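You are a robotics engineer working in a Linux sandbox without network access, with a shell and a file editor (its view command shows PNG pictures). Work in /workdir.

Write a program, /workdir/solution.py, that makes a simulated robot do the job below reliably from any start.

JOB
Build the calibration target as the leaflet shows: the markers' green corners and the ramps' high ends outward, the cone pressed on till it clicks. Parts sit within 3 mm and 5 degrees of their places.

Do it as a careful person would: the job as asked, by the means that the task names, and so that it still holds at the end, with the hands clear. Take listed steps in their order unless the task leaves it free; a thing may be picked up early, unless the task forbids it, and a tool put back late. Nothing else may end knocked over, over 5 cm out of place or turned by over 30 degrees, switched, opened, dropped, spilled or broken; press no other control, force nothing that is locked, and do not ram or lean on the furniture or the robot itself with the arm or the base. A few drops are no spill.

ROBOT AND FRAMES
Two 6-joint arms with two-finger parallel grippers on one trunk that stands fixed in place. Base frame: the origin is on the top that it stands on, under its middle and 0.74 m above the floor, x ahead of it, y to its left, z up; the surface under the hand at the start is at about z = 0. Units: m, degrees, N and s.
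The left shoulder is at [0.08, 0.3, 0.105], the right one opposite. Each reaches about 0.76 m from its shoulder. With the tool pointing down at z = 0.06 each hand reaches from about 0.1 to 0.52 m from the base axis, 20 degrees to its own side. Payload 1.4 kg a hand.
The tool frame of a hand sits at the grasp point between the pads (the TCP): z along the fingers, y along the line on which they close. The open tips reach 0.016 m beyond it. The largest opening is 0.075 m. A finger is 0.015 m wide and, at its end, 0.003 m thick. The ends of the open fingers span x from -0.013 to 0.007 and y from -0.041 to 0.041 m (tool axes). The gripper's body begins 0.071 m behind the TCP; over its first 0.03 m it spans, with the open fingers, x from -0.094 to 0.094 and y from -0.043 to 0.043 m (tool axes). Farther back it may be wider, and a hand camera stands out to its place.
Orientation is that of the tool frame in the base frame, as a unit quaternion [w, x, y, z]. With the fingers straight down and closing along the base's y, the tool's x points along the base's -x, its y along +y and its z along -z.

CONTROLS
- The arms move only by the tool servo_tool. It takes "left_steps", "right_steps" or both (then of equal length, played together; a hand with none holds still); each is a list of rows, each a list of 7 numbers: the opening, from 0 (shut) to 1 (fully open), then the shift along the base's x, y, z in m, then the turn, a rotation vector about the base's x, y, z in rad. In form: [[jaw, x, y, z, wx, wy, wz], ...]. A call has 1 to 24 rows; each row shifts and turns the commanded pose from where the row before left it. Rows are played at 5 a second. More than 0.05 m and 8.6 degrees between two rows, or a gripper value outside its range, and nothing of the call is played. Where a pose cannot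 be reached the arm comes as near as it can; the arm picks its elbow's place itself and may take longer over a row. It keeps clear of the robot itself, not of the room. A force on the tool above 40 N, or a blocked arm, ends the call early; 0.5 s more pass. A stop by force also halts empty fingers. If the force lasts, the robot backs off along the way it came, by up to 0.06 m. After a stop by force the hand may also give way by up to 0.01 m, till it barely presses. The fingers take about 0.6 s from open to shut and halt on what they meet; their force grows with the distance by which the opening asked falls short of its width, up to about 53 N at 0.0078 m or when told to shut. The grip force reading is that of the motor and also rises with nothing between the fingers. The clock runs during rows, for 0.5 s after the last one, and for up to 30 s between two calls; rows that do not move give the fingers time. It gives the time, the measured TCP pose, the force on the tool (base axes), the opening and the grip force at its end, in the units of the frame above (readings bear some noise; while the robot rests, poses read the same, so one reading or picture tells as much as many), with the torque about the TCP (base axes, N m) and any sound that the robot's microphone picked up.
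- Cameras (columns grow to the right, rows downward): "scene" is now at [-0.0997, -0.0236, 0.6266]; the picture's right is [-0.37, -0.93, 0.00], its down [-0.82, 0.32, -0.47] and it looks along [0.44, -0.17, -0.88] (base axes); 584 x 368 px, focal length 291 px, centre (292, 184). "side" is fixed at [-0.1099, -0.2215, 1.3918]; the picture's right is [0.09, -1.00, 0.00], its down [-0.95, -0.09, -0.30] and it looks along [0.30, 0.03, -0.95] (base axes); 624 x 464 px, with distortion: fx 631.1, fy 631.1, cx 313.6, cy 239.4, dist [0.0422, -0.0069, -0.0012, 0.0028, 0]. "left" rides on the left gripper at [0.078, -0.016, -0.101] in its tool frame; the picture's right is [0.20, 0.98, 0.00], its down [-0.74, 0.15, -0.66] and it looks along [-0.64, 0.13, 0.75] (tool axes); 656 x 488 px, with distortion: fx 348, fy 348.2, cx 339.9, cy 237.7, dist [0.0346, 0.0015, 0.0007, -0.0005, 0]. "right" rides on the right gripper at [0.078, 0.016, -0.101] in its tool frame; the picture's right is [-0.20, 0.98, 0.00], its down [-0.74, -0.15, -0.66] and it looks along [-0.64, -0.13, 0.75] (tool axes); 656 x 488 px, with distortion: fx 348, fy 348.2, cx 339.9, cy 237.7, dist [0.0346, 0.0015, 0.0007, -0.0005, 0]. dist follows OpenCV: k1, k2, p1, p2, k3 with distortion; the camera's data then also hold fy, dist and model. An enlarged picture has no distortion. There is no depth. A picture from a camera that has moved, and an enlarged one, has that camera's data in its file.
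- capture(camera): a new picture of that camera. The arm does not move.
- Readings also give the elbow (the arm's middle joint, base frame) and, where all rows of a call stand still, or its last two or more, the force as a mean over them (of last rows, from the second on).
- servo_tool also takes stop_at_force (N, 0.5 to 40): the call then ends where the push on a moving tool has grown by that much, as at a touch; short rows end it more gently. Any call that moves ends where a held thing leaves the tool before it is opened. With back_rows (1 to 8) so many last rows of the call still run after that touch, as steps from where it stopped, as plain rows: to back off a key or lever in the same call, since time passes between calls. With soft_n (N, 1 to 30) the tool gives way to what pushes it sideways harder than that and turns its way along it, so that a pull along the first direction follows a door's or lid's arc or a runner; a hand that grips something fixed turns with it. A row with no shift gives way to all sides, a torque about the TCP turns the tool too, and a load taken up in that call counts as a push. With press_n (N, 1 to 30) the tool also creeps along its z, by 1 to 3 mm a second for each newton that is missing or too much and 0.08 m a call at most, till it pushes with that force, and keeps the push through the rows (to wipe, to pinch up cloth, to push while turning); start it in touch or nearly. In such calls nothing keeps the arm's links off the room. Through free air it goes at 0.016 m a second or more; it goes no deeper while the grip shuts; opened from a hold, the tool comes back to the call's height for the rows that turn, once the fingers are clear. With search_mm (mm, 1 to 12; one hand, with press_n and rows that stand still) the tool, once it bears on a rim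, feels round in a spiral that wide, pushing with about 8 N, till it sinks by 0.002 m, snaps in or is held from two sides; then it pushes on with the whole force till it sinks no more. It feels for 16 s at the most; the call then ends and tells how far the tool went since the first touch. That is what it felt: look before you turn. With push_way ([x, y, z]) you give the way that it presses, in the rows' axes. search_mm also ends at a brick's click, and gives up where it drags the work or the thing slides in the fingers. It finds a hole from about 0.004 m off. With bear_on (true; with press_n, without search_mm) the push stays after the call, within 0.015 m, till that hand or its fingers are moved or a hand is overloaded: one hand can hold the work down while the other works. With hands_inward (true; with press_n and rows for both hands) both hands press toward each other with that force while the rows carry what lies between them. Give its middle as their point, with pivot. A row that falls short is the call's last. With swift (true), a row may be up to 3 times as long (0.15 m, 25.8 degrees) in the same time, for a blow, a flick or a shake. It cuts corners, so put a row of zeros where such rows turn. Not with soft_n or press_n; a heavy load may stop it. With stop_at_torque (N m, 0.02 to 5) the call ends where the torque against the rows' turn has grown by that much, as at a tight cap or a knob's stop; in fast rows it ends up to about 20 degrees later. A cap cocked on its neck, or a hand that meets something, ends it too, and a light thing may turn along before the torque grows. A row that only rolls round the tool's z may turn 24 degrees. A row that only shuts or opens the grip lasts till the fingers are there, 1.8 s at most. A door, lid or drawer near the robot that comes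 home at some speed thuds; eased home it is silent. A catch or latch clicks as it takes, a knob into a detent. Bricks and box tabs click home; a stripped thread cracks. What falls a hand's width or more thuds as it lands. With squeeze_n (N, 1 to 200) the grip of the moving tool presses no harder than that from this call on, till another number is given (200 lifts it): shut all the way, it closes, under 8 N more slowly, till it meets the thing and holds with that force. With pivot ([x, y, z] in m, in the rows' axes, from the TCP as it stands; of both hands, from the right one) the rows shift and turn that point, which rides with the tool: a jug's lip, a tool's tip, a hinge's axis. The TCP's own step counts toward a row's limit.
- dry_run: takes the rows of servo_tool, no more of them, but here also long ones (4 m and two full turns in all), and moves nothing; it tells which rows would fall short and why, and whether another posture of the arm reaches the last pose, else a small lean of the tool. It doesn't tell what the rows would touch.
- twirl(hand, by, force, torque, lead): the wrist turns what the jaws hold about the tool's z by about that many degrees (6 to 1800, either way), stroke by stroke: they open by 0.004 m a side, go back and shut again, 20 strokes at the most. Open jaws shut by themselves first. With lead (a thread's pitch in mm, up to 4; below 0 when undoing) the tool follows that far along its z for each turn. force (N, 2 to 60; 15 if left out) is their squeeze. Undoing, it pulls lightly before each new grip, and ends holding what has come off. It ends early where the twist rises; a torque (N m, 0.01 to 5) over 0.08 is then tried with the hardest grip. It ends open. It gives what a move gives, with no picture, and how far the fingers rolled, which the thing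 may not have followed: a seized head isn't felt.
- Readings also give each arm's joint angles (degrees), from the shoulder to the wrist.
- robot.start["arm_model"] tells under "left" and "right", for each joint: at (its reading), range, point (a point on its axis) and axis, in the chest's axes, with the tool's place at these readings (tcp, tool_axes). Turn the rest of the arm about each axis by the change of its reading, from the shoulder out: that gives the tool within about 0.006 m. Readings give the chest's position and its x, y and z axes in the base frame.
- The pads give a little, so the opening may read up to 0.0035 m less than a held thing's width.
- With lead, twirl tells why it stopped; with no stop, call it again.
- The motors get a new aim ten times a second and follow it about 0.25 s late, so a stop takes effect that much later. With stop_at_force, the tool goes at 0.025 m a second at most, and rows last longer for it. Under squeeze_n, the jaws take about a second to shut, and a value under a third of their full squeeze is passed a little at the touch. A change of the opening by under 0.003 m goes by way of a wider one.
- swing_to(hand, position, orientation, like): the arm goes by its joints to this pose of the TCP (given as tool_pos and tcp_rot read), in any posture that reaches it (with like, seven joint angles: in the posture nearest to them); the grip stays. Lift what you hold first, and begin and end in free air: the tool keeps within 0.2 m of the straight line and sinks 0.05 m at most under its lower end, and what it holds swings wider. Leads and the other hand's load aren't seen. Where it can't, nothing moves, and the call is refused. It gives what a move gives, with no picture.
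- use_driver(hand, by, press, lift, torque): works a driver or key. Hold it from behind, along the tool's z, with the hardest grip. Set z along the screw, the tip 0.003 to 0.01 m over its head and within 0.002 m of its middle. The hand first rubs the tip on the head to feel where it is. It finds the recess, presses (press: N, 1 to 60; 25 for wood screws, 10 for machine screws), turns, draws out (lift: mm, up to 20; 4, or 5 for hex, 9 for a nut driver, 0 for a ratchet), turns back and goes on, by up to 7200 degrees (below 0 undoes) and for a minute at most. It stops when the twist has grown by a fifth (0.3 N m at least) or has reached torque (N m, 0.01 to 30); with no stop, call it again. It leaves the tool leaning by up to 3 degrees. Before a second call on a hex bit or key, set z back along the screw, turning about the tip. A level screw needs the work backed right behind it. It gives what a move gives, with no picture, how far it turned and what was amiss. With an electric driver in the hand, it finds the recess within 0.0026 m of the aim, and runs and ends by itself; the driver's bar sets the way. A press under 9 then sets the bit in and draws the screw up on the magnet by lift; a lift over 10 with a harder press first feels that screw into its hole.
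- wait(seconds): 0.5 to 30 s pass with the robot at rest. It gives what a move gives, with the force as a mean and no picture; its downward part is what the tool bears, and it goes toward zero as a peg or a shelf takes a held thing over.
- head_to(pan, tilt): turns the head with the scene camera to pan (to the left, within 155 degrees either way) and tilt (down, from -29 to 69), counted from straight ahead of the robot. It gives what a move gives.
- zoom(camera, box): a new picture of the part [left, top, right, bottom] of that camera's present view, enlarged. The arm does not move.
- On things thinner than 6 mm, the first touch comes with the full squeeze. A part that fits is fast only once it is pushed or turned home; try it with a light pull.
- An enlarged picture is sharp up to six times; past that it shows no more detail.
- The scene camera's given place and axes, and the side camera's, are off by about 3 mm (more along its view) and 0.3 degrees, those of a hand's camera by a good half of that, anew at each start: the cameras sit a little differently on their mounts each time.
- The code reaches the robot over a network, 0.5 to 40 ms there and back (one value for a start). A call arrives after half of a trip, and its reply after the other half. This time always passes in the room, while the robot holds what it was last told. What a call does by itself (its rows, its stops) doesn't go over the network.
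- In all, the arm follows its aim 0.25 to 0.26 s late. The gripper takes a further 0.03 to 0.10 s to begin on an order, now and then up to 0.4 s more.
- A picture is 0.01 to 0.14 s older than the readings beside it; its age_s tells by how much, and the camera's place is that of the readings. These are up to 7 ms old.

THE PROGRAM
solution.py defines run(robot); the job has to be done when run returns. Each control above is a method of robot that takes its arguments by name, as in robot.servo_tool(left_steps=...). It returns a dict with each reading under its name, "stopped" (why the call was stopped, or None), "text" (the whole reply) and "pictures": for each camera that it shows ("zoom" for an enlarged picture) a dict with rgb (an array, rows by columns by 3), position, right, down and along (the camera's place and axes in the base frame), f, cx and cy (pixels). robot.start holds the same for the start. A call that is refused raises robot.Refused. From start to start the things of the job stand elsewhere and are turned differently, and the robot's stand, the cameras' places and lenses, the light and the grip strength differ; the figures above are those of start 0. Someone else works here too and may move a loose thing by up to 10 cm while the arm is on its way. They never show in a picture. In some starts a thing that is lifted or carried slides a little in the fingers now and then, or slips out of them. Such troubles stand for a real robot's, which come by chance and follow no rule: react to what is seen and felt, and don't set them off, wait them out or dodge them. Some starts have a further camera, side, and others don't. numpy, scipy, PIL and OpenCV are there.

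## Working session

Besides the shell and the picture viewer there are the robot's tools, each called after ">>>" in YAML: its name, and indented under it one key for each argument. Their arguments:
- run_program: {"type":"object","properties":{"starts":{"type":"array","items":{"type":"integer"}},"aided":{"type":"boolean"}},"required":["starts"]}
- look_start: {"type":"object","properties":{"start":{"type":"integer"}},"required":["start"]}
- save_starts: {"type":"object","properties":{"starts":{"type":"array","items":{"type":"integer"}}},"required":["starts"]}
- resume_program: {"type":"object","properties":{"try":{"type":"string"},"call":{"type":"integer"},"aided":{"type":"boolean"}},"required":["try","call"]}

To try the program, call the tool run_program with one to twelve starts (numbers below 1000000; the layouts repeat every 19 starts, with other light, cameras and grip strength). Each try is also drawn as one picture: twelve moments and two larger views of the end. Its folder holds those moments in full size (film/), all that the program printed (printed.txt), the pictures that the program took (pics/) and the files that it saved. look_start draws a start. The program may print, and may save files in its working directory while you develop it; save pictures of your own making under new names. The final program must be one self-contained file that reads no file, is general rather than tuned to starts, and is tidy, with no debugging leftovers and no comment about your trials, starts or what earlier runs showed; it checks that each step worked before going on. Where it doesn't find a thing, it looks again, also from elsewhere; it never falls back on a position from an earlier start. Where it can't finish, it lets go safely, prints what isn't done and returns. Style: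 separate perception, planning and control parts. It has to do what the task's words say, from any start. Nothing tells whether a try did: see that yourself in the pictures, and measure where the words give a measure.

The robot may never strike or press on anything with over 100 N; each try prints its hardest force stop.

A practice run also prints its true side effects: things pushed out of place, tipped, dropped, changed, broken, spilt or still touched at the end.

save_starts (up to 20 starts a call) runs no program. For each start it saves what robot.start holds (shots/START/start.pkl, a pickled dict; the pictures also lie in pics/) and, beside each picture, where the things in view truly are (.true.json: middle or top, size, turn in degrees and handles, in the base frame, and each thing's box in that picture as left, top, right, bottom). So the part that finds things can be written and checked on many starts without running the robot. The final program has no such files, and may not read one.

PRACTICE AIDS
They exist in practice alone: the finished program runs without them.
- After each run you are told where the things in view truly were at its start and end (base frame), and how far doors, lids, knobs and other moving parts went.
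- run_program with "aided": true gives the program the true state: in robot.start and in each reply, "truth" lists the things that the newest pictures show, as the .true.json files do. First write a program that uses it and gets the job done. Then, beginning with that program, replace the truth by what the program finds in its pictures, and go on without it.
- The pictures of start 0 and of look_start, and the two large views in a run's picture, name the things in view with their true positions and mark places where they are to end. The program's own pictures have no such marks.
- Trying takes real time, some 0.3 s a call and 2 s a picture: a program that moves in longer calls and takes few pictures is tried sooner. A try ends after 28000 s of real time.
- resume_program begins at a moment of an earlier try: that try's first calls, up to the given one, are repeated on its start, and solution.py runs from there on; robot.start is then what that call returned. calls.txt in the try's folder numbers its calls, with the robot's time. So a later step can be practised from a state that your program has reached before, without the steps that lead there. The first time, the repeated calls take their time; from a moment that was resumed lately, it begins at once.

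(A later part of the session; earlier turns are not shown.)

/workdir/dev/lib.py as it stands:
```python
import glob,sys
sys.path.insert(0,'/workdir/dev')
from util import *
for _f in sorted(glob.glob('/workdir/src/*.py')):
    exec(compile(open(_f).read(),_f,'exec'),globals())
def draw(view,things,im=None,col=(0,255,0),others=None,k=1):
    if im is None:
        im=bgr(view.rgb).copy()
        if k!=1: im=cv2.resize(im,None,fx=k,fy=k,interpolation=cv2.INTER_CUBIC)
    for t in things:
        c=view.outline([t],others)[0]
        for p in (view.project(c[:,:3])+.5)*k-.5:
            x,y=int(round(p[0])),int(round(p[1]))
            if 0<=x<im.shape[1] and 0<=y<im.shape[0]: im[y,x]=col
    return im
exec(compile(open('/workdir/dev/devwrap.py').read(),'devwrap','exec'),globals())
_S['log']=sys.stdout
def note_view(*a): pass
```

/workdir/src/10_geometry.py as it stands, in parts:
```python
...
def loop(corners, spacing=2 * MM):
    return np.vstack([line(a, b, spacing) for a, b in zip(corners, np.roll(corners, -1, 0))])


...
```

>>> run_program:
  starts: [0,1,2,3,4,5,6,7,8,9,10,11]
  aided: true

```text
start 0: the program ran to its end; ended at 1495 s after 1630 calls; force stops 0; side effects: none; picture: runs/009_start0/film.png
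truly, at the start (base frame, m): medium ball post middle [0.282, 0.143, 0.044], turned -90.0 degrees; short ball post middle [0.222, 0.027, 0.034], turned -90.0 degrees; short ball post middle [0.222, 0.143, 0.034], turned -90.0 degrees; tall ball post middle [0.282, 0.027, 0.054], turned -90.0 degrees; medium ball post middle [0.222, 0.085, 0.044], turned -90.0 degrees; tall ball post middle [0.282, 0.085, 0.054], turned -90.0 degrees; corner marker middle [0.226, -0.425, 0.02], turned -90.0 degrees; corner marker middle [0.226, -0.495, 0.02], turned 0.0 degrees; corner marker middle [0.298, -0.425, 0.02], turned 0.0 degrees; corner marker middle [0.298, -0.565, 0.02], turned 180.0 degrees; ramp block middle [0.226, -0.565, 0.029], turned -90.0 degrees; ramp block middle [0.298, -0.495, 0.029], turned 0.0 degrees; steel spindle middle [0.365, 0.015, 0.038], turned -90.0 degrees; large step disc middle [0.475, -0.472, 0.006], turned -115.0 degrees; medium step disc middle [0.396, 0.099, 0.006], turned -107.0 degrees; small step disc middle [0.398, -0.431, 0.006], turned -107.0 degrees
truly, at the end (base frame, m): medium ball post middle [0.227, -0.142, 0.052], turned -120.0 degrees; short ball post middle [0.227, -0.258, 0.042], turned -121.0 degrees; short ball post middle [0.227, -0.2, 0.042], turned -106.0 degrees; tall ball post middle [0.343, -0.142, 0.062], turned -124.0 degrees; medium ball post middle [0.343, -0.2, 0.052], turned -90.0 degrees; tall ball post middle [0.343, -0.258, 0.062], turned -151.0 degrees; corner marker middle [0.343, -0.316, 0.028], turned 90.0 degrees; corner marker middle [0.227, -0.316, 0.028], turned 0.0 degrees; corner marker middle [0.343, -0.084, 0.028], turned 180.0 degrees; corner marker middle [0.227, -0.084, 0.028], turned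 -90.0 degrees; ramp block middle [0.285, -0.084, 0.037], turned -90.0 degrees; ramp block middle [0.285, -0.316, 0.037], turned 89.0 degrees; steel spindle middle [0.285, -0.2, 0.046], turned -121.0 degrees; large step disc middle [0.285, -0.201, 0.036], turned -70.0 degrees; medium step disc middle [0.285, -0.2, 0.048], turned -168.0 degrees; small step disc middle [0.285, -0.2, 0.06], turned -33.0 degrees
Setback: the corner marker is not seen in the fingers
Setback: the corner marker does not go into its place
Setback: the corner marker does not go into its place
Setback: the corner marker does not go into its place
Setback: the corner marker does not go into its place
Setback: the corner marker does not go into its place
Setback: the corner marker does not go into its place
Setback: the corner marker does not go into its place
Setback: the corner marker does not go into its place
The target is built.

start 1: the program ran to its end; ended at 1510 s after 1709 calls; force stops 0; side effects: ct tile1 is still touched; picture: runs/009_start1/film.png
truly, at the start (base frame, m): medium ball post middle [0.282, 0.143, 0.044], turned -90.0 degrees; short ball post middle [0.222, 0.027, 0.034], turned -90.0 degrees; short ball post middle [0.222, 0.143, 0.034], turned -90.0 degrees; tall ball post middle [0.282, 0.027, 0.054], turned -90.0 degrees; medium ball post middle [0.222, 0.085, 0.044], turned -90.0 degrees; tall ball post middle [0.282, 0.085, 0.054], turned -90.0 degrees; corner marker middle [0.226, -0.425, 0.02], turned -90.0 degrees; corner marker middle [0.226, -0.495, 0.02], turned 0.0 degrees; corner marker middle [0.298, -0.425, 0.02], turned 0.0 degrees; corner marker middle [0.298, -0.565, 0.02], turned 180.0 degrees; ramp block middle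 [0.226, -0.565, 0.029], turned -90.0 degrees; ramp block middle [0.298, -0.495, 0.029], turned 0.0 degrees; steel spindle middle [0.365, 0.015, 0.038], turned -90.0 degrees; large step disc middle [0.402, -0.494, 0.006], turned -90.0 degrees; medium step disc middle [0.425, 0.109, 0.006], turned -115.0 degrees; small step disc middle [0.389, -0.338, 0.006], turned -53.0 degrees
truly, at the end (base frame, m): medium ball post middle [0.227, -0.142, 0.052], turned -134.0 degrees; short ball post middle [0.227, -0.258, 0.042], turned 149.0 degrees; short ball post middle [0.227, -0.2, 0.042], turned -165.0 degrees; tall ball post middle [0.343, -0.258, 0.062], turned -134.0 degrees; medium ball post middle [0.343, -0.2, 0.052], turned 179.0 degrees; tall ball post middle [0.343, -0.142, 0.062], turned -122.0 degrees; corner marker middle [0.226, -0.425, 0.02], turned -90.0 degrees; corner marker middle [0.414, -0.489, 0.013], turned 150.0 degrees; corner marker middle [0.298, -0.425, 0.02], turned 0.0 degrees; corner marker middle [0.298, -0.565, 0.02], turned 180.0 degrees; ramp block middle [0.226, -0.565, 0.029], turned -90.0 degrees; ramp block middle [0.298, -0.495, 0.029], turned 0.0 degrees; steel spindle middle [0.285, -0.2, 0.046], turned -107.0 degrees; large step disc middle [0.285, -0.2, 0.036], turned -49.0 degrees; medium step disc middle [0.285, -0.2, 0.048], turned -162.0 degrees; small step disc middle [0.285, -0.2, 0.06], turned -6.0 degrees
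Setback: the fingers do not get round the spindle
Setback: the corner marker is not seen in the fingers
Setback: the corner marker does not go into its place
Setback: the corner marker does not go into its place
Setback: the corner marker does not go into its place
Setback: the corner marker does not go into its place
Setback: the corner marker does not go into its place
Setback: the corner marker does not go into its place
Setback: the corner marker does not go into its place
Setback: the corner marker does not go into its place
Setback: the corner marker does not go into its place
Setback: the corner marker does not go into its place
Setback: the corner marker does not go into its place
Not done: corner marker at row 1, column 2; corner marker at row -1, column 2; ramp block at row 0, column 2; corner marker at row 1, column -2; corner marker at row -1, column -2; ramp block at row 0, column -2

start 2: the program ran to its end; ended at 793 s after 667 calls; force stops 0; side effects: none; picture: runs/009_start2/film.png
truly, at the start (base frame, m): medium ball post middle [0.282, 0.143, 0.044], turned -90.0 degrees; short ball post middle [0.222, 0.027, 0.034], turned -90.0 degrees; short ball post middle [0.222, 0.143, 0.034], turned -90.0 degrees; tall ball post middle [0.282, 0.027, 0.054], turned -90.0 degrees; medium ball post middle [0.222, 0.085, 0.044], turned -90.0 degrees; tall ball post middle [0.282, 0.085, 0.054], turned -90.0 degrees; corner marker middle [0.226, -0.425, 0.02], turned -90.0 degrees; corner marker middle [0.226, -0.495, 0.02], turned 0.0 degrees; corner marker middle [0.298, -0.425, 0.02], turned 0.0 degrees; corner marker middle [0.298, -0.565, 0.02], turned 180.0 degrees; ramp block middle [0.226, -0.565, 0.029], turned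 -90.0 degrees; ramp block middle [0.298, -0.495, 0.029], turned 0.0 degrees; steel spindle middle [0.365, 0.015, 0.038], turned -90.0 degrees; large step disc middle [0.406, -0.539, 0.006], turned -76.0 degrees; medium step disc middle [0.476, 0.06, 0.006], turned -73.0 degrees; small step disc middle [0.395, -0.381, 0.006], turned -124.0 degrees
truly, at the end (base frame, m): medium ball post middle [0.227, -0.142, 0.052], turned -120.0 degrees; short ball post middle [0.227, -0.2, 0.042], turned -135.0 degrees; short ball post middle [0.227, -0.258, 0.042], turned 165.0 degrees; tall ball post middle [0.343, -0.258, 0.062], turned -150.0 degrees; medium ball post middle [0.343, -0.2, 0.052], turned -90.0 degrees; tall ball post middle [0.343, -0.142, 0.062], turned -123.0 degrees; corner marker middle [0.343, -0.316, 0.028], turned 90.0 degrees; corner marker middle [0.227, -0.316, 0.028], turned 0.0 degrees; corner marker middle [0.343, -0.084, 0.028], turned 179.0 degrees; corner marker middle [0.227, -0.084, 0.028], turned -90.0 degrees; ramp block middle [0.285, -0.084, 0.037], turned -90.0 degrees; ramp block middle [0.285, -0.316, 0.037], turned 89.0 degrees; steel spindle middle [0.285, -0.2, 0.046], turned -119.0 degrees; large step disc middle [0.285, -0.2, 0.036], turned -31.0 degrees; medium step disc middle [0.285, -0.2, 0.048], turned -103.0 degrees; small step disc middle [0.285, -0.2, 0.06], turned -63.0 degrees
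Setback: the fingers do not get round the cone
Setback: the corner marker is not seen in the fingers
The target is built.

start 3: the program ran to its end; ended at 1345 s after 1463 calls; force stops 0; side effects: none; picture: runs/009_start3/film.png
truly, at the start (base frame, m): medium ball post middle [0.282, 0.143, 0.044], turned -90.0 degrees; short ball post middle [0.222, 0.027, 0.034], turned -90.0 degrees; short ball post middle [0.222, 0.143, 0.034], turned -90.0 degrees; tall ball post middle [0.282, 0.027, 0.054], turned -90.0 degrees; medium ball post middle [0.222, 0.085, 0.044], turned -90.0 degrees; tall ball post middle [0.282, 0.085, 0.054], turned -90.0 degrees; corner marker middle [0.226, -0.425, 0.02], turned -90.0 degrees; corner marker middle [0.226, -0.495, 0.02], turned 0.0 degrees; corner marker middle [0.298, -0.425, 0.02], turned 0.0 degrees; corner marker middle [0.298, -0.565, 0.02], turned 180.0 degrees; ramp block middle [0.226, -0.565, 0.029], turned -90.0 degrees; ramp block middle [0.298, -0.495, 0.029], turned 0.0 degrees; steel spindle middle [0.365, 0.015, 0.038], turned -90.0 degrees; large step disc middle [0.419, -0.531, 0.006], turned -81.0 degrees; medium step disc middle [0.425, 0.115, 0.006], turned -101.0 degrees; small step disc middle [0.445, -0.436, 0.006], turned -103.0 degrees
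truly, at the end (base frame, m): medium ball post middle [0.227, -0.142, 0.052], turned -135.0 degrees; short ball post middle [0.227, -0.258, 0.042], turned 150.0 degrees; short ball post middle [0.227, -0.2, 0.042], turned -105.0 degrees; tall ball post middle [0.343, -0.258, 0.062], turned -134.0 degrees; medium ball post middle [0.343, -0.2, 0.052], turned -31.0 degrees; tall ball post middle [0.343, -0.142, 0.062], turned -123.0 degrees; corner marker middle [0.226, -0.425, 0.02], turned -90.0 degrees; corner marker middle [0.405, -0.501, 0.013], turned 146.0 degrees; corner marker middle [0.296, -0.425, 0.028], turned -24.0 degrees; corner marker middle [0.297, -0.564, 0.02], turned 180.0 degrees; ramp block middle [0.226, -0.565, 0.029], turned -90.0 degrees; ramp block middle [0.283, -0.503, 0.038], turned 53.0 degrees; steel spindle middle [0.285, -0.2, 0.046], turned -103.0 degrees; large step disc middle [0.285, -0.2, 0.036], turned -20.0 degrees; medium step disc middle [0.285, -0.2, 0.048], turned -145.0 degrees; small step disc middle [0.285, -0.2, 0.06], turned -42.0 degrees
Setback: the corner marker is not seen in the fingers
Setback: the corner marker does not go into its place
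Setback: the corner marker does not go into its place
Setback: the corner marker does not go into its place
Setback: the corner marker does not go into its place
Setback: the corner marker does not go into its place
Setback: the corner marker does not go into its place
Setback: the corner marker does not go into its place
Setback: the corner marker does not go into its place
Setback: the fingers do not get round the corner marker
Not done: corner marker at row 1, column 2; corner marker at row -1, column 2; ramp block at row 0, column 2; corner marker at row 1, column -2; corner marker at row -1, column -2; ramp block at row 0, column -2

start 4: the program ran to its end; ended at 1256 s after 1260 calls; force stops 0; side effects: ct tile2 is still touched; picture: runs/009_start4/film.png
truly, at the start (base frame, m): medium ball post middle [0.282, 0.143, 0.044], turned -90.0 degrees; short ball post middle [0.222, 0.027, 0.034], turned -90.0 degrees; short ball post middle [0.222, 0.143, 0.034], turned -90.0 degrees; tall ball post middle [0.282, 0.027, 0.054], turned -90.0 degrees; medium ball post middle [0.222, 0.085, 0.044], turned -90.0 degrees; tall ball post middle [0.282, 0.085, 0.054], turned -90.0 degrees; corner marker middle [0.226, -0.425, 0.02], turned -90.0 degrees; corner marker middle [0.226, -0.495, 0.02], turned 0.0 degrees; corner marker middle [0.298, -0.425, 0.02], turned 0.0 degrees; corner marker middle [0.298, -0.565, 0.02], turned 180.0 degrees; ramp block middle [0.226, -0.565, 0.029], turned -90.0 degrees; ramp block middle [0.298, -0.495, 0.029], turned 0.0 degrees; steel spindle middle [0.365, 0.015, 0.038], turned -90.0 degrees; large step disc middle [0.446, -0.512, 0.006], turned -104.0 degrees; medium step disc middle [0.382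, 0.077, 0.006], turned -106.0 degrees; small step disc middle [0.383, -0.375, 0.006], turned -124.0 degrees
truly, at the end (base frame, m): medium ball post middle [0.227, -0.142, 0.052], turned -136.0 degrees; short ball post middle [0.227, -0.258, 0.042], turned -120.0 degrees; short ball post middle [0.227, -0.2, 0.042], turned -105.0 degrees; tall ball post middle [0.343, -0.142, 0.062], turned -124.0 degrees; medium ball post middle [0.343, -0.2, 0.052], turned -102.0 degrees; tall ball post middle [0.343, -0.258, 0.062], turned -134.0 degrees; corner marker middle [0.226, -0.425, 0.02], turned -90.0 degrees; corner marker middle [0.419, -0.51, 0.013], turned -170.0 degrees; corner marker middle [0.421, -0.428, 0.012], turned 150.0 degrees; corner marker middle [0.298, -0.565, 0.02], turned 180.0 degrees; ramp block middle [0.226, -0.565, 0.029], turned -90.0 degrees; ramp block middle [0.298, -0.495, 0.029], turned 0.0 degrees; steel spindle middle [0.285, -0.2, 0.046], turned -121.0 degrees; large step disc middle [0.285, -0.2, 0.036], turned -44.0 degrees; medium step disc middle [0.285, -0.2, 0.048], turned -136.0 degrees; small step disc middle [0.285, -0.2, 0.06], turned -34.0 degrees
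Setback: the corner marker is not seen in the fingers
Setback: the corner marker is not seen in the fingers
Setback: the corner marker is not seen in the fingers
Setback: the corner marker does not go into its place
Setback: the corner marker does not go into its place
Setback: the corner marker does not go into its place
Setback: the corner marker does not go into its place
Setback: row 1 steps farther than a row can; nothing moved
Setback: row 1 steps farther than a row can; nothing moved
Setback: row 1 steps farther than a row can; nothing moved
Setback: the corner marker does not go into its place
Not done: corner marker at row 1, column 2; corner marker at row -1, column 2; ramp block at row 0, column 2; corner marker at row 1, column -2; corner marker at row -1, column -2; ramp block at row 0, column -2

start 5: the program ran to its end; ended at 1538 s after 1583 calls; force stops 0; side effects: ct tile1 is still touched; picture: runs/009_start5/film.png
truly, at the start (base frame, m): medium ball post middle [0.282, 0.143, 0.044], turned -90.0 degrees; short ball post middle [0.222, 0.027, 0.034], turned -90.0 degrees; short ball post middle [0.222, 0.143, 0.034], turned -90.0 degrees; tall ball post middle [0.282, 0.027, 0.054], turned -90.0 degrees; medium ball post middle [0.222, 0.085, 0.044], turned -90.0 degrees; tall ball post middle [0.282, 0.085, 0.054], turned -90.0 degrees; corner marker middle [0.226, -0.425, 0.02], turned -90.0 degrees; corner marker middle [0.226, -0.495, 0.02], turned 0.0 degrees; corner marker middle [0.298, -0.425, 0.02], turned 0.0 degrees; corner marker middle [0.298, -0.565, 0.02], turned 180.0 degrees; ramp block middle [0.226, -0.565, 0.029], turned -90.0 degrees; ramp block middle [0.298, -0.495, 0.029], turned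 0.0 degrees; steel spindle middle [0.365, 0.015, 0.038], turned -90.0 degrees; large step disc middle [0.458, -0.506, 0.006], turned -94.0 degrees; medium step disc middle [0.435, -0.031, 0.006], turned -80.0 degrees; small step disc middle [0.397, -0.338, 0.006], turned -70.0 degrees
truly, at the end (base frame, m): medium ball post middle [0.227, -0.142, 0.052], turned -135.0 degrees; short ball post middle [0.227, -0.258, 0.042], turned 149.0 degrees; short ball post middle [0.227, -0.2, 0.042], turned -105.0 degrees; tall ball post middle [0.343, -0.258, 0.062], turned -150.0 degrees; medium ball post middle [0.343, -0.2, 0.052], turned -30.0 degrees; tall ball post middle [0.343, -0.142, 0.062], turned -123.0 degrees; corner marker middle [0.226, -0.425, 0.02], turned -90.0 degrees; corner marker middle [0.452, -0.169, 0.013], turned 0.0 degrees; corner marker middle [0.298, -0.425, 0.02], turned 0.0 degrees; corner marker middle [0.298, -0.565, 0.02], turned 180.0 degrees; ramp block middle [0.226, -0.565, 0.029], turned -90.0 degrees; ramp block middle [0.298, -0.495, 0.029], turned 0.0 degrees; steel spindle middle [0.285, -0.2, 0.046], turned -105.0 degrees; large step disc middle [0.285, -0.2, 0.036], turned -33.0 degrees; medium step disc middle [0.285, -0.2, 0.048], turned -59.0 degrees; small step disc middle [0.285, -0.2, 0.06], turned -10.0 degrees
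Setback: the medium step disc is not where it was
Setback: the corner marker is not seen in the fingers
Setback: the corner marker does not go into its place
Setback: the corner marker does not go into its place
Setback: the corner marker does not go into its place
Setback: the corner marker does not go into its place
Setback: the corner marker does not go into its place
Setback: the corner marker does not go into its place
Setback: the corner marker does not go into its place
Setback: the corner marker does not go into its place
Setback: the corner marker does not go into its place
Setback: the corner marker does not go into its place
Setback: the corner marker does not go into its place
Not done: corner marker at row 1, column 2; corner marker at row -1, column 2; ramp block at row 0, column 2; corner marker at row 1, column -2; corner marker at row -1, column -2; ramp block at row 0, column -2

start 6: the program ran to its end; ended at 1451 s after 1575 calls; force stops 1, the hardest at 40 N; side effects: none; picture: runs/009_start6/film.png
truly, at the start (base frame, m): medium ball post middle [0.282, 0.143, 0.044], turned -90.0 degrees; short ball post middle [0.222, 0.027, 0.034], turned -90.0 degrees; short ball post middle [0.222, 0.143, 0.034], turned -90.0 degrees; tall ball post middle [0.282, 0.027, 0.054], turned -90.0 degrees; medium ball post middle [0.222, 0.085, 0.044], turned -90.0 degrees; tall ball post middle [0.282, 0.085, 0.054], turned -90.0 degrees; corner marker middle [0.226, -0.425, 0.02], turned -90.0 degrees; corner marker middle [0.226, -0.495, 0.02], turned 0.0 degrees; corner marker middle [0.298, -0.425, 0.02], turned 0.0 degrees; corner marker middle [0.298, -0.565, 0.02], turned 180.0 degrees; ramp block middle [0.226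, -0.565, 0.029], turned -90.0 degrees; ramp block middle [0.298, -0.495, 0.029], turned 0.0 degrees; steel spindle middle [0.365, 0.015, 0.038], turned -90.0 degrees; large step disc middle [0.497, -0.423, 0.006], turned -113.0 degrees; medium step disc middle [0.374, 0.098, 0.006], turned -63.0 degrees; small step disc middle [0.437, -0.343, 0.006], turned -111.0 degrees
truly, at the end (base frame, m): medium ball post middle [0.227, -0.142, 0.052], turned -135.0 degrees; short ball post middle [0.227, -0.258, 0.042], turned 149.0 degrees; short ball post middle [0.227, -0.2, 0.042], turned -104.0 degrees; tall ball post middle [0.343, -0.258, 0.062], turned -135.0 degrees; medium ball post middle [0.343, -0.2, 0.052], turned -29.0 degrees; tall ball post middle [0.343, -0.142, 0.062], turned -123.0 degrees; corner marker middle [0.226, -0.425, 0.02], turned -90.0 degrees; corner marker middle [0.409, -0.514, 0.013], turned 152.0 degrees; corner marker middle [0.298, -0.425, 0.02], turned 0.0 degrees; corner marker middle [0.298, -0.565, 0.02], turned 180.0 degrees; ramp block middle [0.226, -0.565, 0.029], turned -90.0 degrees; ramp block middle [0.298, -0.495, 0.029], turned 0.0 degrees; steel spindle middle [0.285, -0.2, 0.046], turned -120.0 degrees; large step disc middle [0.285, -0.2, 0.036], turned -85.0 degrees; medium step disc middle [0.285, -0.2, 0.048], turned -109.0 degrees; small step disc middle [0.285, -0.2, 0.06], turned -142.0 degrees
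Setback: the small step disc is not where it was
Setback: the fingers do not get round the blue ball post
Setback: the corner marker is not seen in the fingers
Setback: the corner marker does not go into its place
Setback: the corner marker does not go into its place
Setback: the corner marker does not go into its place
Setback: the corner marker does not go into its place
Setback: the corner marker does not go into its place
Setback: the corner marker does not go into its place
Setback: the corner marker does not go into its place
Setback: the right arm stopped short: stopped in row 9 (right hand): the force on the tool passed its limit at 40 N (the readings are from after the stop); the commanded pose is now the measured one
Setback: the corner marker does not go into its place
Setback: the corner marker does not go into its place
Not done: corner marker at row 1, column 2; corner marker at row -1, column 2; ramp block at row 0, column 2; corner marker at row 1, column -2; corner marker at row -1, column -2; ramp block at row 0, column -2

start 7: the program ran to its end; ended at 913 s after 712 calls; force stops 0; side effects: ct tile1 is still touched; picture: runs/009_start7/film.png
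truly, at the start (base frame, m): medium ball post middle [0.282, 0.143, 0.044], turned -90.0 degrees; short ball post middle [0.222, 0.027, 0.034], turned -90.0 degrees; short ball post middle [0.222, 0.143, 0.034], turned -90.0 degrees; tall ball post middle [0.282, 0.027, 0.054], turned -90.0 degrees; medium ball post middle [0.222, 0.085, 0.044], turned -90.0 degrees; tall ball post middle [0.282, 0.085, 0.054], turned -90.0 degrees; corner marker middle [0.226, -0.425, 0.02], turned -90.0 degrees; corner marker middle [0.226, -0.495, 0.02], turned 0.0 degrees; corner marker middle [0.298, -0.425, 0.02], turned 0.0 degrees; corner marker middle [0.298, -0.565, 0.02], turned 180.0 degrees; ramp block middle [0.226, -0.565, 0.029], turned -90.0 degrees; ramp block middle [0.298, -0.495, 0.029], turned 0.0 degrees; steel spindle middle [0.365, 0.015, 0.038], turned -90.0 degrees; large step disc middle [0.482, -0.503, 0.006], turned -115.0 degrees; medium step disc middle [0.433, 0.076, 0.006], turned -75.0 degrees; small step disc middle [0.445, -0.333, 0.006], turned -64.0 degrees
truly, at the end (base frame, m): medium ball post middle [0.227, -0.142, 0.052], turned -135.0 degrees; short ball post middle [0.227, -0.258, 0.042], turned 150.0 degrees; short ball post middle [0.227, -0.2, 0.042], turned -105.0 degrees; tall ball post middle [0.343, -0.258, 0.062], turned -135.0 degrees; medium ball post middle [0.343, -0.2, 0.052], turned -29.0 degrees; tall ball post middle [0.343, -0.142, 0.062], turned -120.0 degrees; corner marker middle [0.226, -0.425, 0.02], turned -90.0 degrees; corner marker middle [0.343, -0.084, 0.028], turned 180.0 degrees; corner marker middle [0.298, -0.425, 0.02], turned 0.0 degrees; corner marker middle [0.298, -0.565, 0.02], turned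 180.0 degrees; ramp block middle [0.226, -0.565, 0.029], turned -90.0 degrees; ramp block middle [0.298, -0.495, 0.029], turned 0.0 degrees; steel spindle middle [0.285, -0.2, 0.046], turned -121.0 degrees; large step disc middle [0.285, -0.2, 0.036], turned -70.0 degrees; medium step disc middle [0.285, -0.2, 0.048], turned -105.0 degrees; small step disc middle [0.285, -0.2, 0.06], turned -19.0 degrees
Setback: the corner marker is not seen in the fingers
Setback: the corner marker is not seen in the fingers
Setback: the corner marker is not seen in the fingers
Setback: the corner marker is not seen in the fingers
Setback: the corner marker is not seen in the fingers
Setback: the corner marker is not seen in the fingers
Setback: the corner marker is not seen in the fingers
Setback: the corner marker is not seen in the fingers
Setback: the corner marker is not seen in the fingers
Setback: the corner marker is not seen in the fingers
Setback: the corner marker is not seen in the fingers
Setback: the corner marker is not seen in the fingers
Not done: corner marker at row 1, column 2; corner marker at row -1, column 2; ramp block at row 0, column 2; corner marker at row 1, column -2; corner marker at row -1, column -2; ramp block at row 0, column -2

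start 8: the program ran to its end; ended at 924 s after 763 calls; force stops 0; side effects: ct tile1 is still touched; picture: runs/009_start8/film.png
truly, at the start (base frame, m): medium ball post middle [0.282, 0.143, 0.044], turned -90.0 degrees; short ball post middle [0.222, 0.027, 0.034], turned -90.0 degrees; short ball post middle [0.222, 0.143, 0.034], turned -90.0 degrees; tall ball post middle [0.282, 0.027, 0.054], turned -90.0 degrees; medium ball post middle [0.222, 0.085, 0.044], turned -90.0 degrees; tall ball post middle [0.282, 0.085, 0.054], turned -90.0 degrees; corner marker middle [0.226, -0.425, 0.02], turned -90.0 degrees; corner marker middle [0.226, -0.495, 0.02], turned 0.0 degrees; corner marker middle [0.298, -0.425, 0.02], turned 0.0 degrees; corner marker middle [0.298, -0.565, 0.02], turned 180.0 degrees; ramp block middle [0.226, -0.565, 0.029], turned -90.0 degrees; ramp block middle [0.298, -0.495, 0.029], turned 0.0 degrees; steel spindle middle [0.365, 0.015, 0.038], turned -90.0 degrees; large step disc middle [0.395, -0.498, 0.006], turned -84.0 degrees; medium step disc middle [0.454, 0.025, 0.006], turned -58.0 degrees; small step disc middle [0.409, -0.419, 0.006], turned -84.0 degrees
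truly, at the end (base frame, m): medium ball post middle [0.227, -0.142, 0.052], turned -135.0 degrees; short ball post middle [0.227, -0.2, 0.042], turned -151.0 degrees; short ball post middle [0.227, -0.258, 0.042], turned 180.0 degrees; tall ball post middle [0.343, -0.258, 0.062], turned -150.0 degrees; medium ball post middle [0.343, -0.2, 0.052], turned -90.0 degrees; tall ball post middle [0.343, -0.142, 0.062], turned -120.0 degrees; corner marker middle [0.226, -0.425, 0.02], turned -90.0 degrees; corner marker middle [0.343, -0.084, 0.028], turned 180.0 degrees; corner marker middle [0.298, -0.425, 0.02], turned 0.0 degrees; corner marker middle [0.298, -0.565, 0.02], turned 180.0 degrees; ramp block middle [0.226, -0.565, 0.029], turned -90.0 degrees; ramp block middle [0.298, -0.495, 0.029], turned 0.0 degrees; steel spindle middle [0.285, -0.2, 0.046], turned -121.0 degrees; large step disc middle [0.285, -0.2, 0.036], turned -10.0 degrees; medium step disc middle [0.285, -0.2, 0.048], turned -73.0 degrees; small step disc middle [0.285, -0.2, 0.06], turned -26.0 degrees
Setback: the corner marker is not seen in the fingers
Setback: the corner marker is not seen in the fingers
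Setback: the corner marker is not seen in the fingers
Setback: the corner marker is not seen in the fingers
Setback: the corner marker is not seen in the fingers
Setback: the corner marker is not seen in the fingers
Setback: the corner marker is not seen in the fingers
Setback: the corner marker is not seen in the fingers
Setback: the corner marker is not seen in the fingers
Setback: the corner marker is not seen in the fingers
Setback: the corner marker is not seen in the fingers
Setback: the corner marker is not seen in the fingers
Not done: corner marker at row 1, column 2; corner marker at row -1, column 2; ramp block at row 0, column 2; corner marker at row 1, column -2; corner marker at row -1, column -2; ramp block at row 0, column -2

start 9: the program ran to its end; ended at 937 s after 764 calls; force stops 0; side effects: none; picture: runs/009_start9/film.png
truly, at the start (base frame, m): medium ball post middle [0.282, 0.143, 0.044], turned -90.0 degrees; short ball post middle [0.222, 0.027, 0.034], turned -90.0 degrees; short ball post middle [0.222, 0.143, 0.034], turned -90.0 degrees; tall ball post middle [0.282, 0.027, 0.054], turned -90.0 degrees; medium ball post middle [0.222, 0.085, 0.044], turned -90.0 degrees; tall ball post middle [0.282, 0.085, 0.054], turned -90.0 degrees; corner marker middle [0.226, -0.425, 0.02], turned -90.0 degrees; corner marker middle [0.226, -0.495, 0.02], turned 0.0 degrees; corner marker middle [0.298, -0.425, 0.02], turned 0.0 degrees; corner marker middle [0.298, -0.565, 0.02], turned 180.0 degrees; ramp block middle [0.226, -0.565, 0.029], turned -90.0 degrees; ramp block middle [0.298, -0.495, 0.029], turned 0.0 degrees; steel spindle middle [0.365, 0.015, 0.038], turned -90.0 degrees; large step disc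 middle [0.387, -0.544, 0.006], turned -70.0 degrees; medium step disc middle [0.469, 0.055, 0.006], turned -126.0 degrees; small step disc middle [0.42, -0.334, 0.006], turned -77.0 degrees
truly, at the end (base frame, m): medium ball post middle [0.227, -0.142, 0.052], turned -120.0 degrees; short ball post middle [0.227, -0.258, 0.042], turned 149.0 degrees; short ball post middle [0.227, -0.2, 0.042], turned -104.0 degrees; tall ball post middle [0.343, -0.258, 0.062], turned -150.0 degrees; medium ball post middle [0.343, -0.2, 0.052], turned -30.0 degrees; tall ball post middle [0.343, -0.142, 0.062], turned -123.0 degrees; corner marker middle [0.343, -0.316, 0.028], turned 90.0 degrees; corner marker middle [0.227, -0.316, 0.028], turned 0.0 degrees; corner marker middle [0.343, -0.084, 0.028], turned 180.0 degrees; corner marker middle [0.227, -0.084, 0.028], turned -90.0 degrees; ramp block middle [0.285, -0.084, 0.037], turned -91.0 degrees; ramp block middle [0.285, -0.316, 0.037], turned 89.0 degrees; steel spindle middle [0.285, -0.2, 0.046], turned -105.0 degrees; large step disc middle [0.285, -0.2, 0.036], turned -10.0 degrees; medium step disc middle [0.285, -0.2, 0.048], turned -156.0 degrees; small step disc middle [0.285, -0.201, 0.06], turned -46.0 degrees
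Setback: the cone is not where it was
Setback: the corner marker is not seen in the fingers
Setback: the corner marker is not seen in the fingers
Setback: the corner marker is not seen in the fingers
Setback: the corner marker is not seen in the fingers
The target is built.

start 10: the program ran to its end; ended at 1239 s after 1286 calls; force stops 0; side effects: ct tile1 is still touched; picture: runs/009_start10/film.png
truly, at the start (base frame, m): medium ball post middle [0.282, 0.143, 0.044], turned -90.0 degrees; short ball post middle [0.222, 0.027, 0.034], turned -90.0 degrees; short ball post middle [0.222, 0.143, 0.034], turned -90.0 degrees; tall ball post middle [0.282, 0.027, 0.054], turned -90.0 degrees; medium ball post middle [0.222, 0.085, 0.044], turned -90.0 degrees; tall ball post middle [0.282, 0.085, 0.054], turned -90.0 degrees; corner marker middle [0.226, -0.425, 0.02], turned -90.0 degrees; corner marker middle [0.226, -0.495, 0.02], turned 0.0 degrees; corner marker middle [0.298, -0.425, 0.02], turned 0.0 degrees; corner marker middle [0.298, -0.565, 0.02], turned 180.0 degrees; ramp block middle [0.226, -0.565, 0.029], turned -90.0 degrees; ramp block middle [0.298, -0.495, 0.029], turned 0.0 degrees; steel spindle middle [0.365, 0.015, 0.038], turned -90.0 degrees; large step disc middle [0.495, -0.422, 0.006], turned -107.0 degrees; medium step disc middle [0.385, 0.087, 0.006], turned -89.0 degrees; small step disc middle [0.404, -0.423, 0.006], turned -67.0 degrees
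truly, at the end (base frame, m): medium ball post middle [0.227, -0.142, 0.052], turned -135.0 degrees; short ball post middle [0.227, -0.258, 0.042], turned 149.0 degrees; short ball post middle [0.227, -0.2, 0.042], turned -165.0 degrees; tall ball post middle [0.343, -0.258, 0.062], turned -135.0 degrees; medium ball post middle [0.343, -0.2, 0.052], turned -32.0 degrees; tall ball post middle [0.343, -0.142, 0.062], turned -123.0 degrees; corner marker middle [0.226, -0.425, 0.02], turned -90.0 degrees; corner marker middle [-0.098, -0.589, 0.089], turned -29.0 degrees; corner marker middle [0.298, -0.425, 0.02], turned 0.0 degrees; corner marker middle [0.298, -0.565, 0.02], turned 180.0 degrees; ramp block middle [0.226, -0.565, 0.029], turned -90.0 degrees; ramp block middle [0.298, -0.495, 0.029], turned 0.0 degrees; steel spindle middle [0.285, -0.2, 0.046], turned -105.0 degrees; large step disc middle [0.285, -0.2, 0.036], turned -62.0 degrees; medium step disc middle [0.285, -0.2, 0.048], turned -135.0 degrees; small step disc middle [0.285, -0.2, 0.06], turned -23.0 degrees
Setback: the corner marker is not seen in the fingers
Setback: the corner marker does not go into its place
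Setback: the corner marker does not go into its place
Setback: the corner marker does not go into its place
Setback: the corner marker does not go into its place
Setback: the corner marker does not go into its place
Setback: row 1 steps farther than a row can; nothing moved
Setback: row 1 steps farther than a row can; nothing moved
Setback: row 1 steps farther than a row can; nothing moved
Setback: the corner marker does not go into its place
Setback: the corner marker does not go into its place
Setback: row 1 steps farther than a row can; nothing moved
Not done: corner marker at row 1, column 2; corner marker at row -1, column 2; ramp block at row 0, column 2; corner marker at row 1, column -2; corner marker at row -1, column -2; ramp block at row 0, column -2

start 11: the program ran to its end; ended at 1283 s after 1407 calls; force stops 0; side effects: ct tile1 is still touched; picture: runs/009_start11/film.png
truly, at the start (base frame, m): medium ball post middle [0.282, 0.143, 0.044], turned -90.0 degrees; short ball post middle [0.222, 0.027, 0.034], turned -90.0 degrees; short ball post middle [0.222, 0.143, 0.034], turned -90.0 degrees; tall ball post middle [0.282, 0.027, 0.054], turned -90.0 degrees; medium ball post middle [0.222, 0.085, 0.044], turned -90.0 degrees; tall ball post middle [0.282, 0.085, 0.054], turned -90.0 degrees; corner marker middle [0.226, -0.425, 0.02], turned -90.0 degrees; corner marker middle [0.226, -0.495, 0.02], turned 0.0 degrees; corner marker middle [0.298, -0.425, 0.02], turned 0.0 degrees; corner marker middle [0.298, -0.565, 0.02], turned 180.0 degrees; ramp block middle [0.226, -0.565, 0.029], turned -90.0 degrees; ramp block middle [0.298, -0.495, 0.029], turned 0.0 degrees; steel spindle middle [0.365, 0.015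, 0.038], turned -90.0 degrees; large step disc middle [0.382, -0.526, 0.006], turned -80.0 degrees; medium step disc middle [0.454, -0.013, 0.006], turned -123.0 degrees; small step disc middle [0.394, -0.394, 0.006], turned -69.0 degrees
truly, at the end (base frame, m): medium ball post middle [0.227, -0.142, 0.052], turned -135.0 degrees; short ball post middle [0.227, -0.258, 0.042], turned 150.0 degrees; short ball post middle [0.227, -0.2, 0.042], turned -165.0 degrees; tall ball post middle [0.343, -0.258, 0.062], turned -135.0 degrees; medium ball post middle [0.343, -0.2, 0.052], turned -30.0 degrees; tall ball post middle [0.343, -0.142, 0.062], turned -123.0 degrees; corner marker middle [0.226, -0.425, 0.02], turned -90.0 degrees; corner marker middle [-0.077, -0.592, 0.098], turned -29.0 degrees; corner marker middle [0.298, -0.425, 0.02], turned 0.0 degrees; corner marker middle [0.298, -0.565, 0.02], turned 180.0 degrees; ramp block middle [0.226, -0.565, 0.029], turned -90.0 degrees; ramp block middle [0.298, -0.495, 0.029], turned 0.0 degrees; steel spindle middle [0.285, -0.2, 0.046], turned -105.0 degrees; large step disc middle [0.285, -0.2, 0.036], turned -20.0 degrees; medium step disc middle [0.285, -0.2, 0.048], turned -123.0 degrees; small step disc middle [0.285, -0.2, 0.06], turned -24.0 degrees
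Setback: the corner marker is not seen in the fingers
Setback: the corner marker is not seen in the fingers
Setback: the corner marker does not go into its place
Setback: the corner marker does not go into its place
Setback: the corner marker does not go into its place
Setback: the corner marker does not go into its place
Setback: the corner marker does not go into its place
Setback: the corner marker does not go into its place
Setback: the corner marker does not go into its place
Setback: the corner marker does not go into its place
Setback: row 1 steps farther than a row can; nothing moved
Setback: row 1 steps farther than a row can; nothing moved
Not done: corner marker at row 1, column 2; corner marker at row -1, column 2; ramp block at row 0, column 2; corner marker at row 1, column -2; corner marker at row -1, column -2; ramp block at row 0, column -2
```

```bash
cd /workdir
for s in 7 1; do sed -n '/PLAN corner/,$p' runs/009_start$s/log.txt | grep -v "move\|path\|thing\|seated\|search"| head -34 | sed 's/ sd \[[^]]*\]//' | cut -c1-170; echo; done; tail -qn1 runs/009_*/log.txt
```

```text
334 440s PLAN corner marker at row 1, column 2 right cost 1.22 from [0.229 -0.4911 0.018] tilt 5 q [-53.78 3.17 121.02 50.72 93.22 33.41] real 1061
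336 444s   see block tray 1 step [-0.70 -1.51 -0.09 -0.36 0.07 0.18] sd0 2.70 e0.90 c1.00 s0.51
336 444s   see corner marker 1 step [0.12 0.64 -0.10 0.01 -0.07 0.30] sd0 4.40 e0.70 c1.00 s1.00
338 446s   see block tray 1 step [-0.41 -0.59 -0.00 -0.18 0.02 0.03] sd0 1.50 e0.75 c1.00 s0.41
338 446s   see corner marker 1 step [-0.09 -0.32 0.13 0.01 0.10 -0.19] sd0 2.30 e0.72 c1.00 s1.00
339 448s grasp error [-0.46 -0.86 0.38 -0.05 -0.04 -0.23]
340 449s closed 0.037 55.80 [-0.26 -1.02 0.27 -0.13 -0.13 -0.23]
340 449s   TRUTH corner marker mine-true [-1.10 0.70 -0.70] tilt 0 0. yaw 0. -0. [0.227 -0.495 0.02]
342 451s   see corner marker 1 step [0.93 1.26 -0.58 0.15 -0.20 -0.31] sd0 2.90 e0.72 c1.00 s0.92
342 451s   TRUTH corner marker mine-true [1.40 1.10 0.2] tilt 0 0.4 yaw 0. 0.2 [0.226 -0.494 0.044]
342 451s LANDING 0.3347 [0.3453 -0.0802 0.026] [0. -0. 1.00]
345 460s   see corner marker 1 step [0.46 -0.66 0.22 0.03 0.17 -0.06] sd0 2.90 e0.70 c1.00 s0.93
346 460s   see base plate 1 step [0.11 -0.38 -0.04 0.08 0.10 -0.07] sd0 2.50 e0.87 c1.00 s0.13
346 460s   TRUTH corner marker mine-true [-0.4 1.00 -0.80] tilt 1 0.5 yaw -180.00 -179.50 [0.344 -0.084 0.053]
348 462s   see corner marker 1 step [0.19 0.01 -0.08 0.07 0.28 -0.04] sd0 1.40 e0.60 c1.00 s0.93
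349 462s   see base plate 1 step [-0.46 0.40 0.06 0.07 0.07 -0.07] sd0 1.00 e0.82 c1.00 s0.12
349 462s   TRUTH corner marker mine-true [-0.1 0.6 -1.30] tilt 0 0.5 yaw 180.00 -179.70 [0.343 -0.085 0.042]
349 462s align error [0.10 0.40 -2.32 0.31 -0.36 -0.33]
350 464s insert error [-0.24 -0.61 1.03 0.17 -0.24 -0.19] [1.60 1.00 3.30]
350 464s   TRUTH corner marker mine-true [0.2 0.6 -1.70] tilt 0 0.3 yaw 180.00 -179.80 [0.343 -0.084 0.028]
352 465s   see corner marker 1 step [-0.17 -0.19 0.03 -0.21 0.17 0.14] sd0 1.40 e0.18 c0.50 s0.93
353 465s   see corner marker 1 step [-0.58 -0.56 -0.05 -0.27 0.07 0.39] sd0 4.30 e0.20 c0.50 s0.94
354 465s   see corner marker 1 step [-9.90 -0.47 -11.68 3.36 34.45 -3.11] sd0 11.60 e0.14 c1.00 s0.94
354 465s SETBACK the corner marker is not seen in the fingers
368 478s plate [0.2875 -0.1963 0.] [-0.0004 -0.0024 0.1151]
368 478s LANDING 0.3361 [0.3453 -0.0802 0.026] [0. -0. 1.00]
371 494s   see corner marker 1 step [-0.15 -0.01 0.12 -0.07 -0.24 -0.01] sd0 2.90 e0.71 c1.00 s0.93
372 494s   see base plate 1 step [-0.18 -0.35 -0.09 0.08 0.11 -0.08] sd0 2.40 e0.86 c1.00 s0.13
372 494s   TRUTH corner marker mine-true [-0.80 0.6 -0.90] tilt 0 0.2 yaw 180.00 -179.80 [0.345 -0.084 0.054]
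374 495s   see corner marker 1 step [0.09 0.13 0.06 0.04 0.24 0.12] sd0 1.40 e0.62 c1.00 s0.92
375 495s   see base plate 1 step [0.03 0.02 -0.26 0.06 0.04 -0.04] sd0 1.00 e0.84 c1.00 s0.12
375 495s   TRUTH corner marker mine-true [-0.1 0.6 -1.60] tilt 0 0.2 yaw 180.00 -179.90 [0.343 -0.085 0.045]
375 495s align error [0.10 0.37 -5.01 0.13 -0.11 -0.10]
376 498s insert error [0.92 -1.36 0.49 0.22 -0.21 0.08] [2.20 2.50 4.20]

408 510s PLAN corner marker at row 1, column 2 right cost 1.16 from [0.2297 -0.4981 0.018] tilt 5 q [-56.08 2.97 121.10 49.36 92.23 36.60] real 1226
410 515s   see block tray 1 step [-0.78 -1.33 0.02 -0.37 0.08 0.24] sd0 2.50 e0.75 c1.00 s0.50
410 515s   see corner marker 1 step [0.38 2.01 -0.02 -0.03 0.02 0.54] sd0 4.40 e0.70 c1.00 s1.00
412 517s   see block tray 1 step [-0.37 -0.41 -0.05 -0.30 0.01 0.04] sd0 1.50 e0.69 c1.00 s0.41
412 517s   see corner marker 1 step [0.00 -0.29 0.24 -0.03 0.19 -0.18] sd0 2.30 e0.67 c1.00 s1.00
413 518s grasp error [-0.28 -0.33 -0.25 -0.08 0.15 0.10]
414 520s closed 0.0372 57.50 [0.03 0.15 -0.52 0.16 0.07 0.10]
414 520s   TRUTH corner marker mine-true [1.10 1.40 -0.70] tilt 0 0. yaw 0. 0.3 [0.225 -0.495 0.02]
416 522s   see corner marker 1 step [0.17 0.12 -0.65 0.62 -0.32 -0.37] sd0 2.90 e0.71 c0.92 s0.93
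416 522s   TRUTH corner marker mine-true [1.40 1.70 0.90] tilt 0 0.80 yaw 0. 0.80 [0.225 -0.495 0.044]
416 522s LANDING 0.2894 [0.3455 -0.0866 0.026] [0. -0. 1.00]
419 531s   see corner marker 1 step [-1.15 1.19 -0.01 -0.01 0.08 0.17] sd0 2.90 e0.69 c1.00 s0.92
420 531s   see base plate 1 step [-0.62 0.36 0.36 0.01 0.10 -0.09] sd0 2.40 e0.74 c1.00 s0.13
420 531s   TRUTH corner marker mine-true [-1.20 2.80 -1.10] tilt 1 0.70 yaw -180.00 -179.60 [0.343 -0.084 0.054]
422 532s   see corner marker 1 step [1.70 -1.67 -0.06 -0.01 0.22 0.22] sd0 1.40 e0.58 c1.00 s0.95
423 532s   see base plate 1 step [0.89 -0.14 -0.43 -0.01 0.07 -0.03] sd0 1.10 e0.67 c1.00 s0.12
423 532s   TRUTH corner marker mine-true [1.00 0. -1.30] tilt 0 0.6 yaw 180.00 179.90 [0.344 -0.086 0.041]
423 532s align error [-1.96 2.01 -1.34 0.61 -0.06 0.12]
425 534s   see corner marker 1 step [-1.72 1.44 0.49 0.06 -0.16 -0.19] sd0 1.40 e0.62 c1.00 s0.92
426 534s   see base plate 1 step [-0.43 0.56 0.73 0.01 0.03 -0.02] sd0 0.80 e0.63 c1.00 s0.12
426 534s   TRUTH corner marker mine-true [-1.50 2.60 -0.70] tilt 0 0.4 yaw -180.00 -179.40 [0.342 -0.085 0.039]
426 534s align error [2.56 -1.60 0.06 0.23 -0.34 -0.61]
428 535s   see corner marker 1 step [1.42 -1.07 -0.65 -0.02 -0.06 0.29] sd0 1.40 e0.62 c1.00 s0.93
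429 535s   see base plate 1 step [0.26 -0.48 -0.10 -0.01 0.02 0.00] sd0 0.80 e0.64 c1.00 s0.12
429 535s   TRUTH corner marker mine-true [0.1 -0.3 -0.3] tilt 1 0.2 yaw -180.00 179.90 [0.344 -0.084 0.043]
429 535s align error [-1.10 0.27 -4.39 -0.16 -0.07 0.13]
431 537s   see corner marker 1 step [-0.98 0.74 0.42 0.15 0.14 -0.32] sd0 1.40 e0.64 c1.00 s0.92
432 537s   see base plate 1 step [-0.42 0.33 0.34 0.00 0.01 -0.00] sd0 0.80 e0.72 c1.00 s0.11
432 537s   TRUTH corner marker mine-true [-0.6 2.10 -1.30] tilt 1 0.5 yaw -180.00 -179.30 [0.344 -0.083 0.043]
432 537s align error [-0.45 -3.09 -3.36 -0.04 0.54 -0.66]
433 539s insert error [-0.01 -0.51 1.41 -0.17 0.11 -0.40] [-0.3 1.40 2.60]
433 539s   TRUTH corner marker mine-true [0. 0.6 -2.10] tilt 1 0.2 yaw -180.00 -179.60 [0.343 -0.084 0.028]
435 540s   see corner marker 1 step [1.02 -0.65 -0.17 -0.25 -0.10 0.37] sd0 1.40 e0.21 c0.50 s0.93
436 540s   see corner marker 1 step [1.12 -0.81 -0.06 -0.52 -0.15 0.21] sd0 4.30 e0.23 c0.50 s0.95

1630 1495s END real 3585 cpu 443
1709 1510s END real 3738 cpu 475
1286 1226s END real 3091 cpu 425
1407 1270s END real 3305 cpu 430
667 792s END real 1894 cpu 236
1463 1345s END real 3374 cpu 458
1260 1256s END real 3242 cpu 457
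1583 1538s END real 3664 cpu 502
1575 1451s END real 3651 cpu 467
712 912s END real 2292 cpu 284
763 924s END real 2390 cpu 285
764 936s END real 2334 cpu 284
```

```bash
cd /workdir && rm -f view/*; python3 dev/ov.py runs/009_start1 view/a.png 3 0.9 416 419 422 423 425 435
```

```text
(no output)
```

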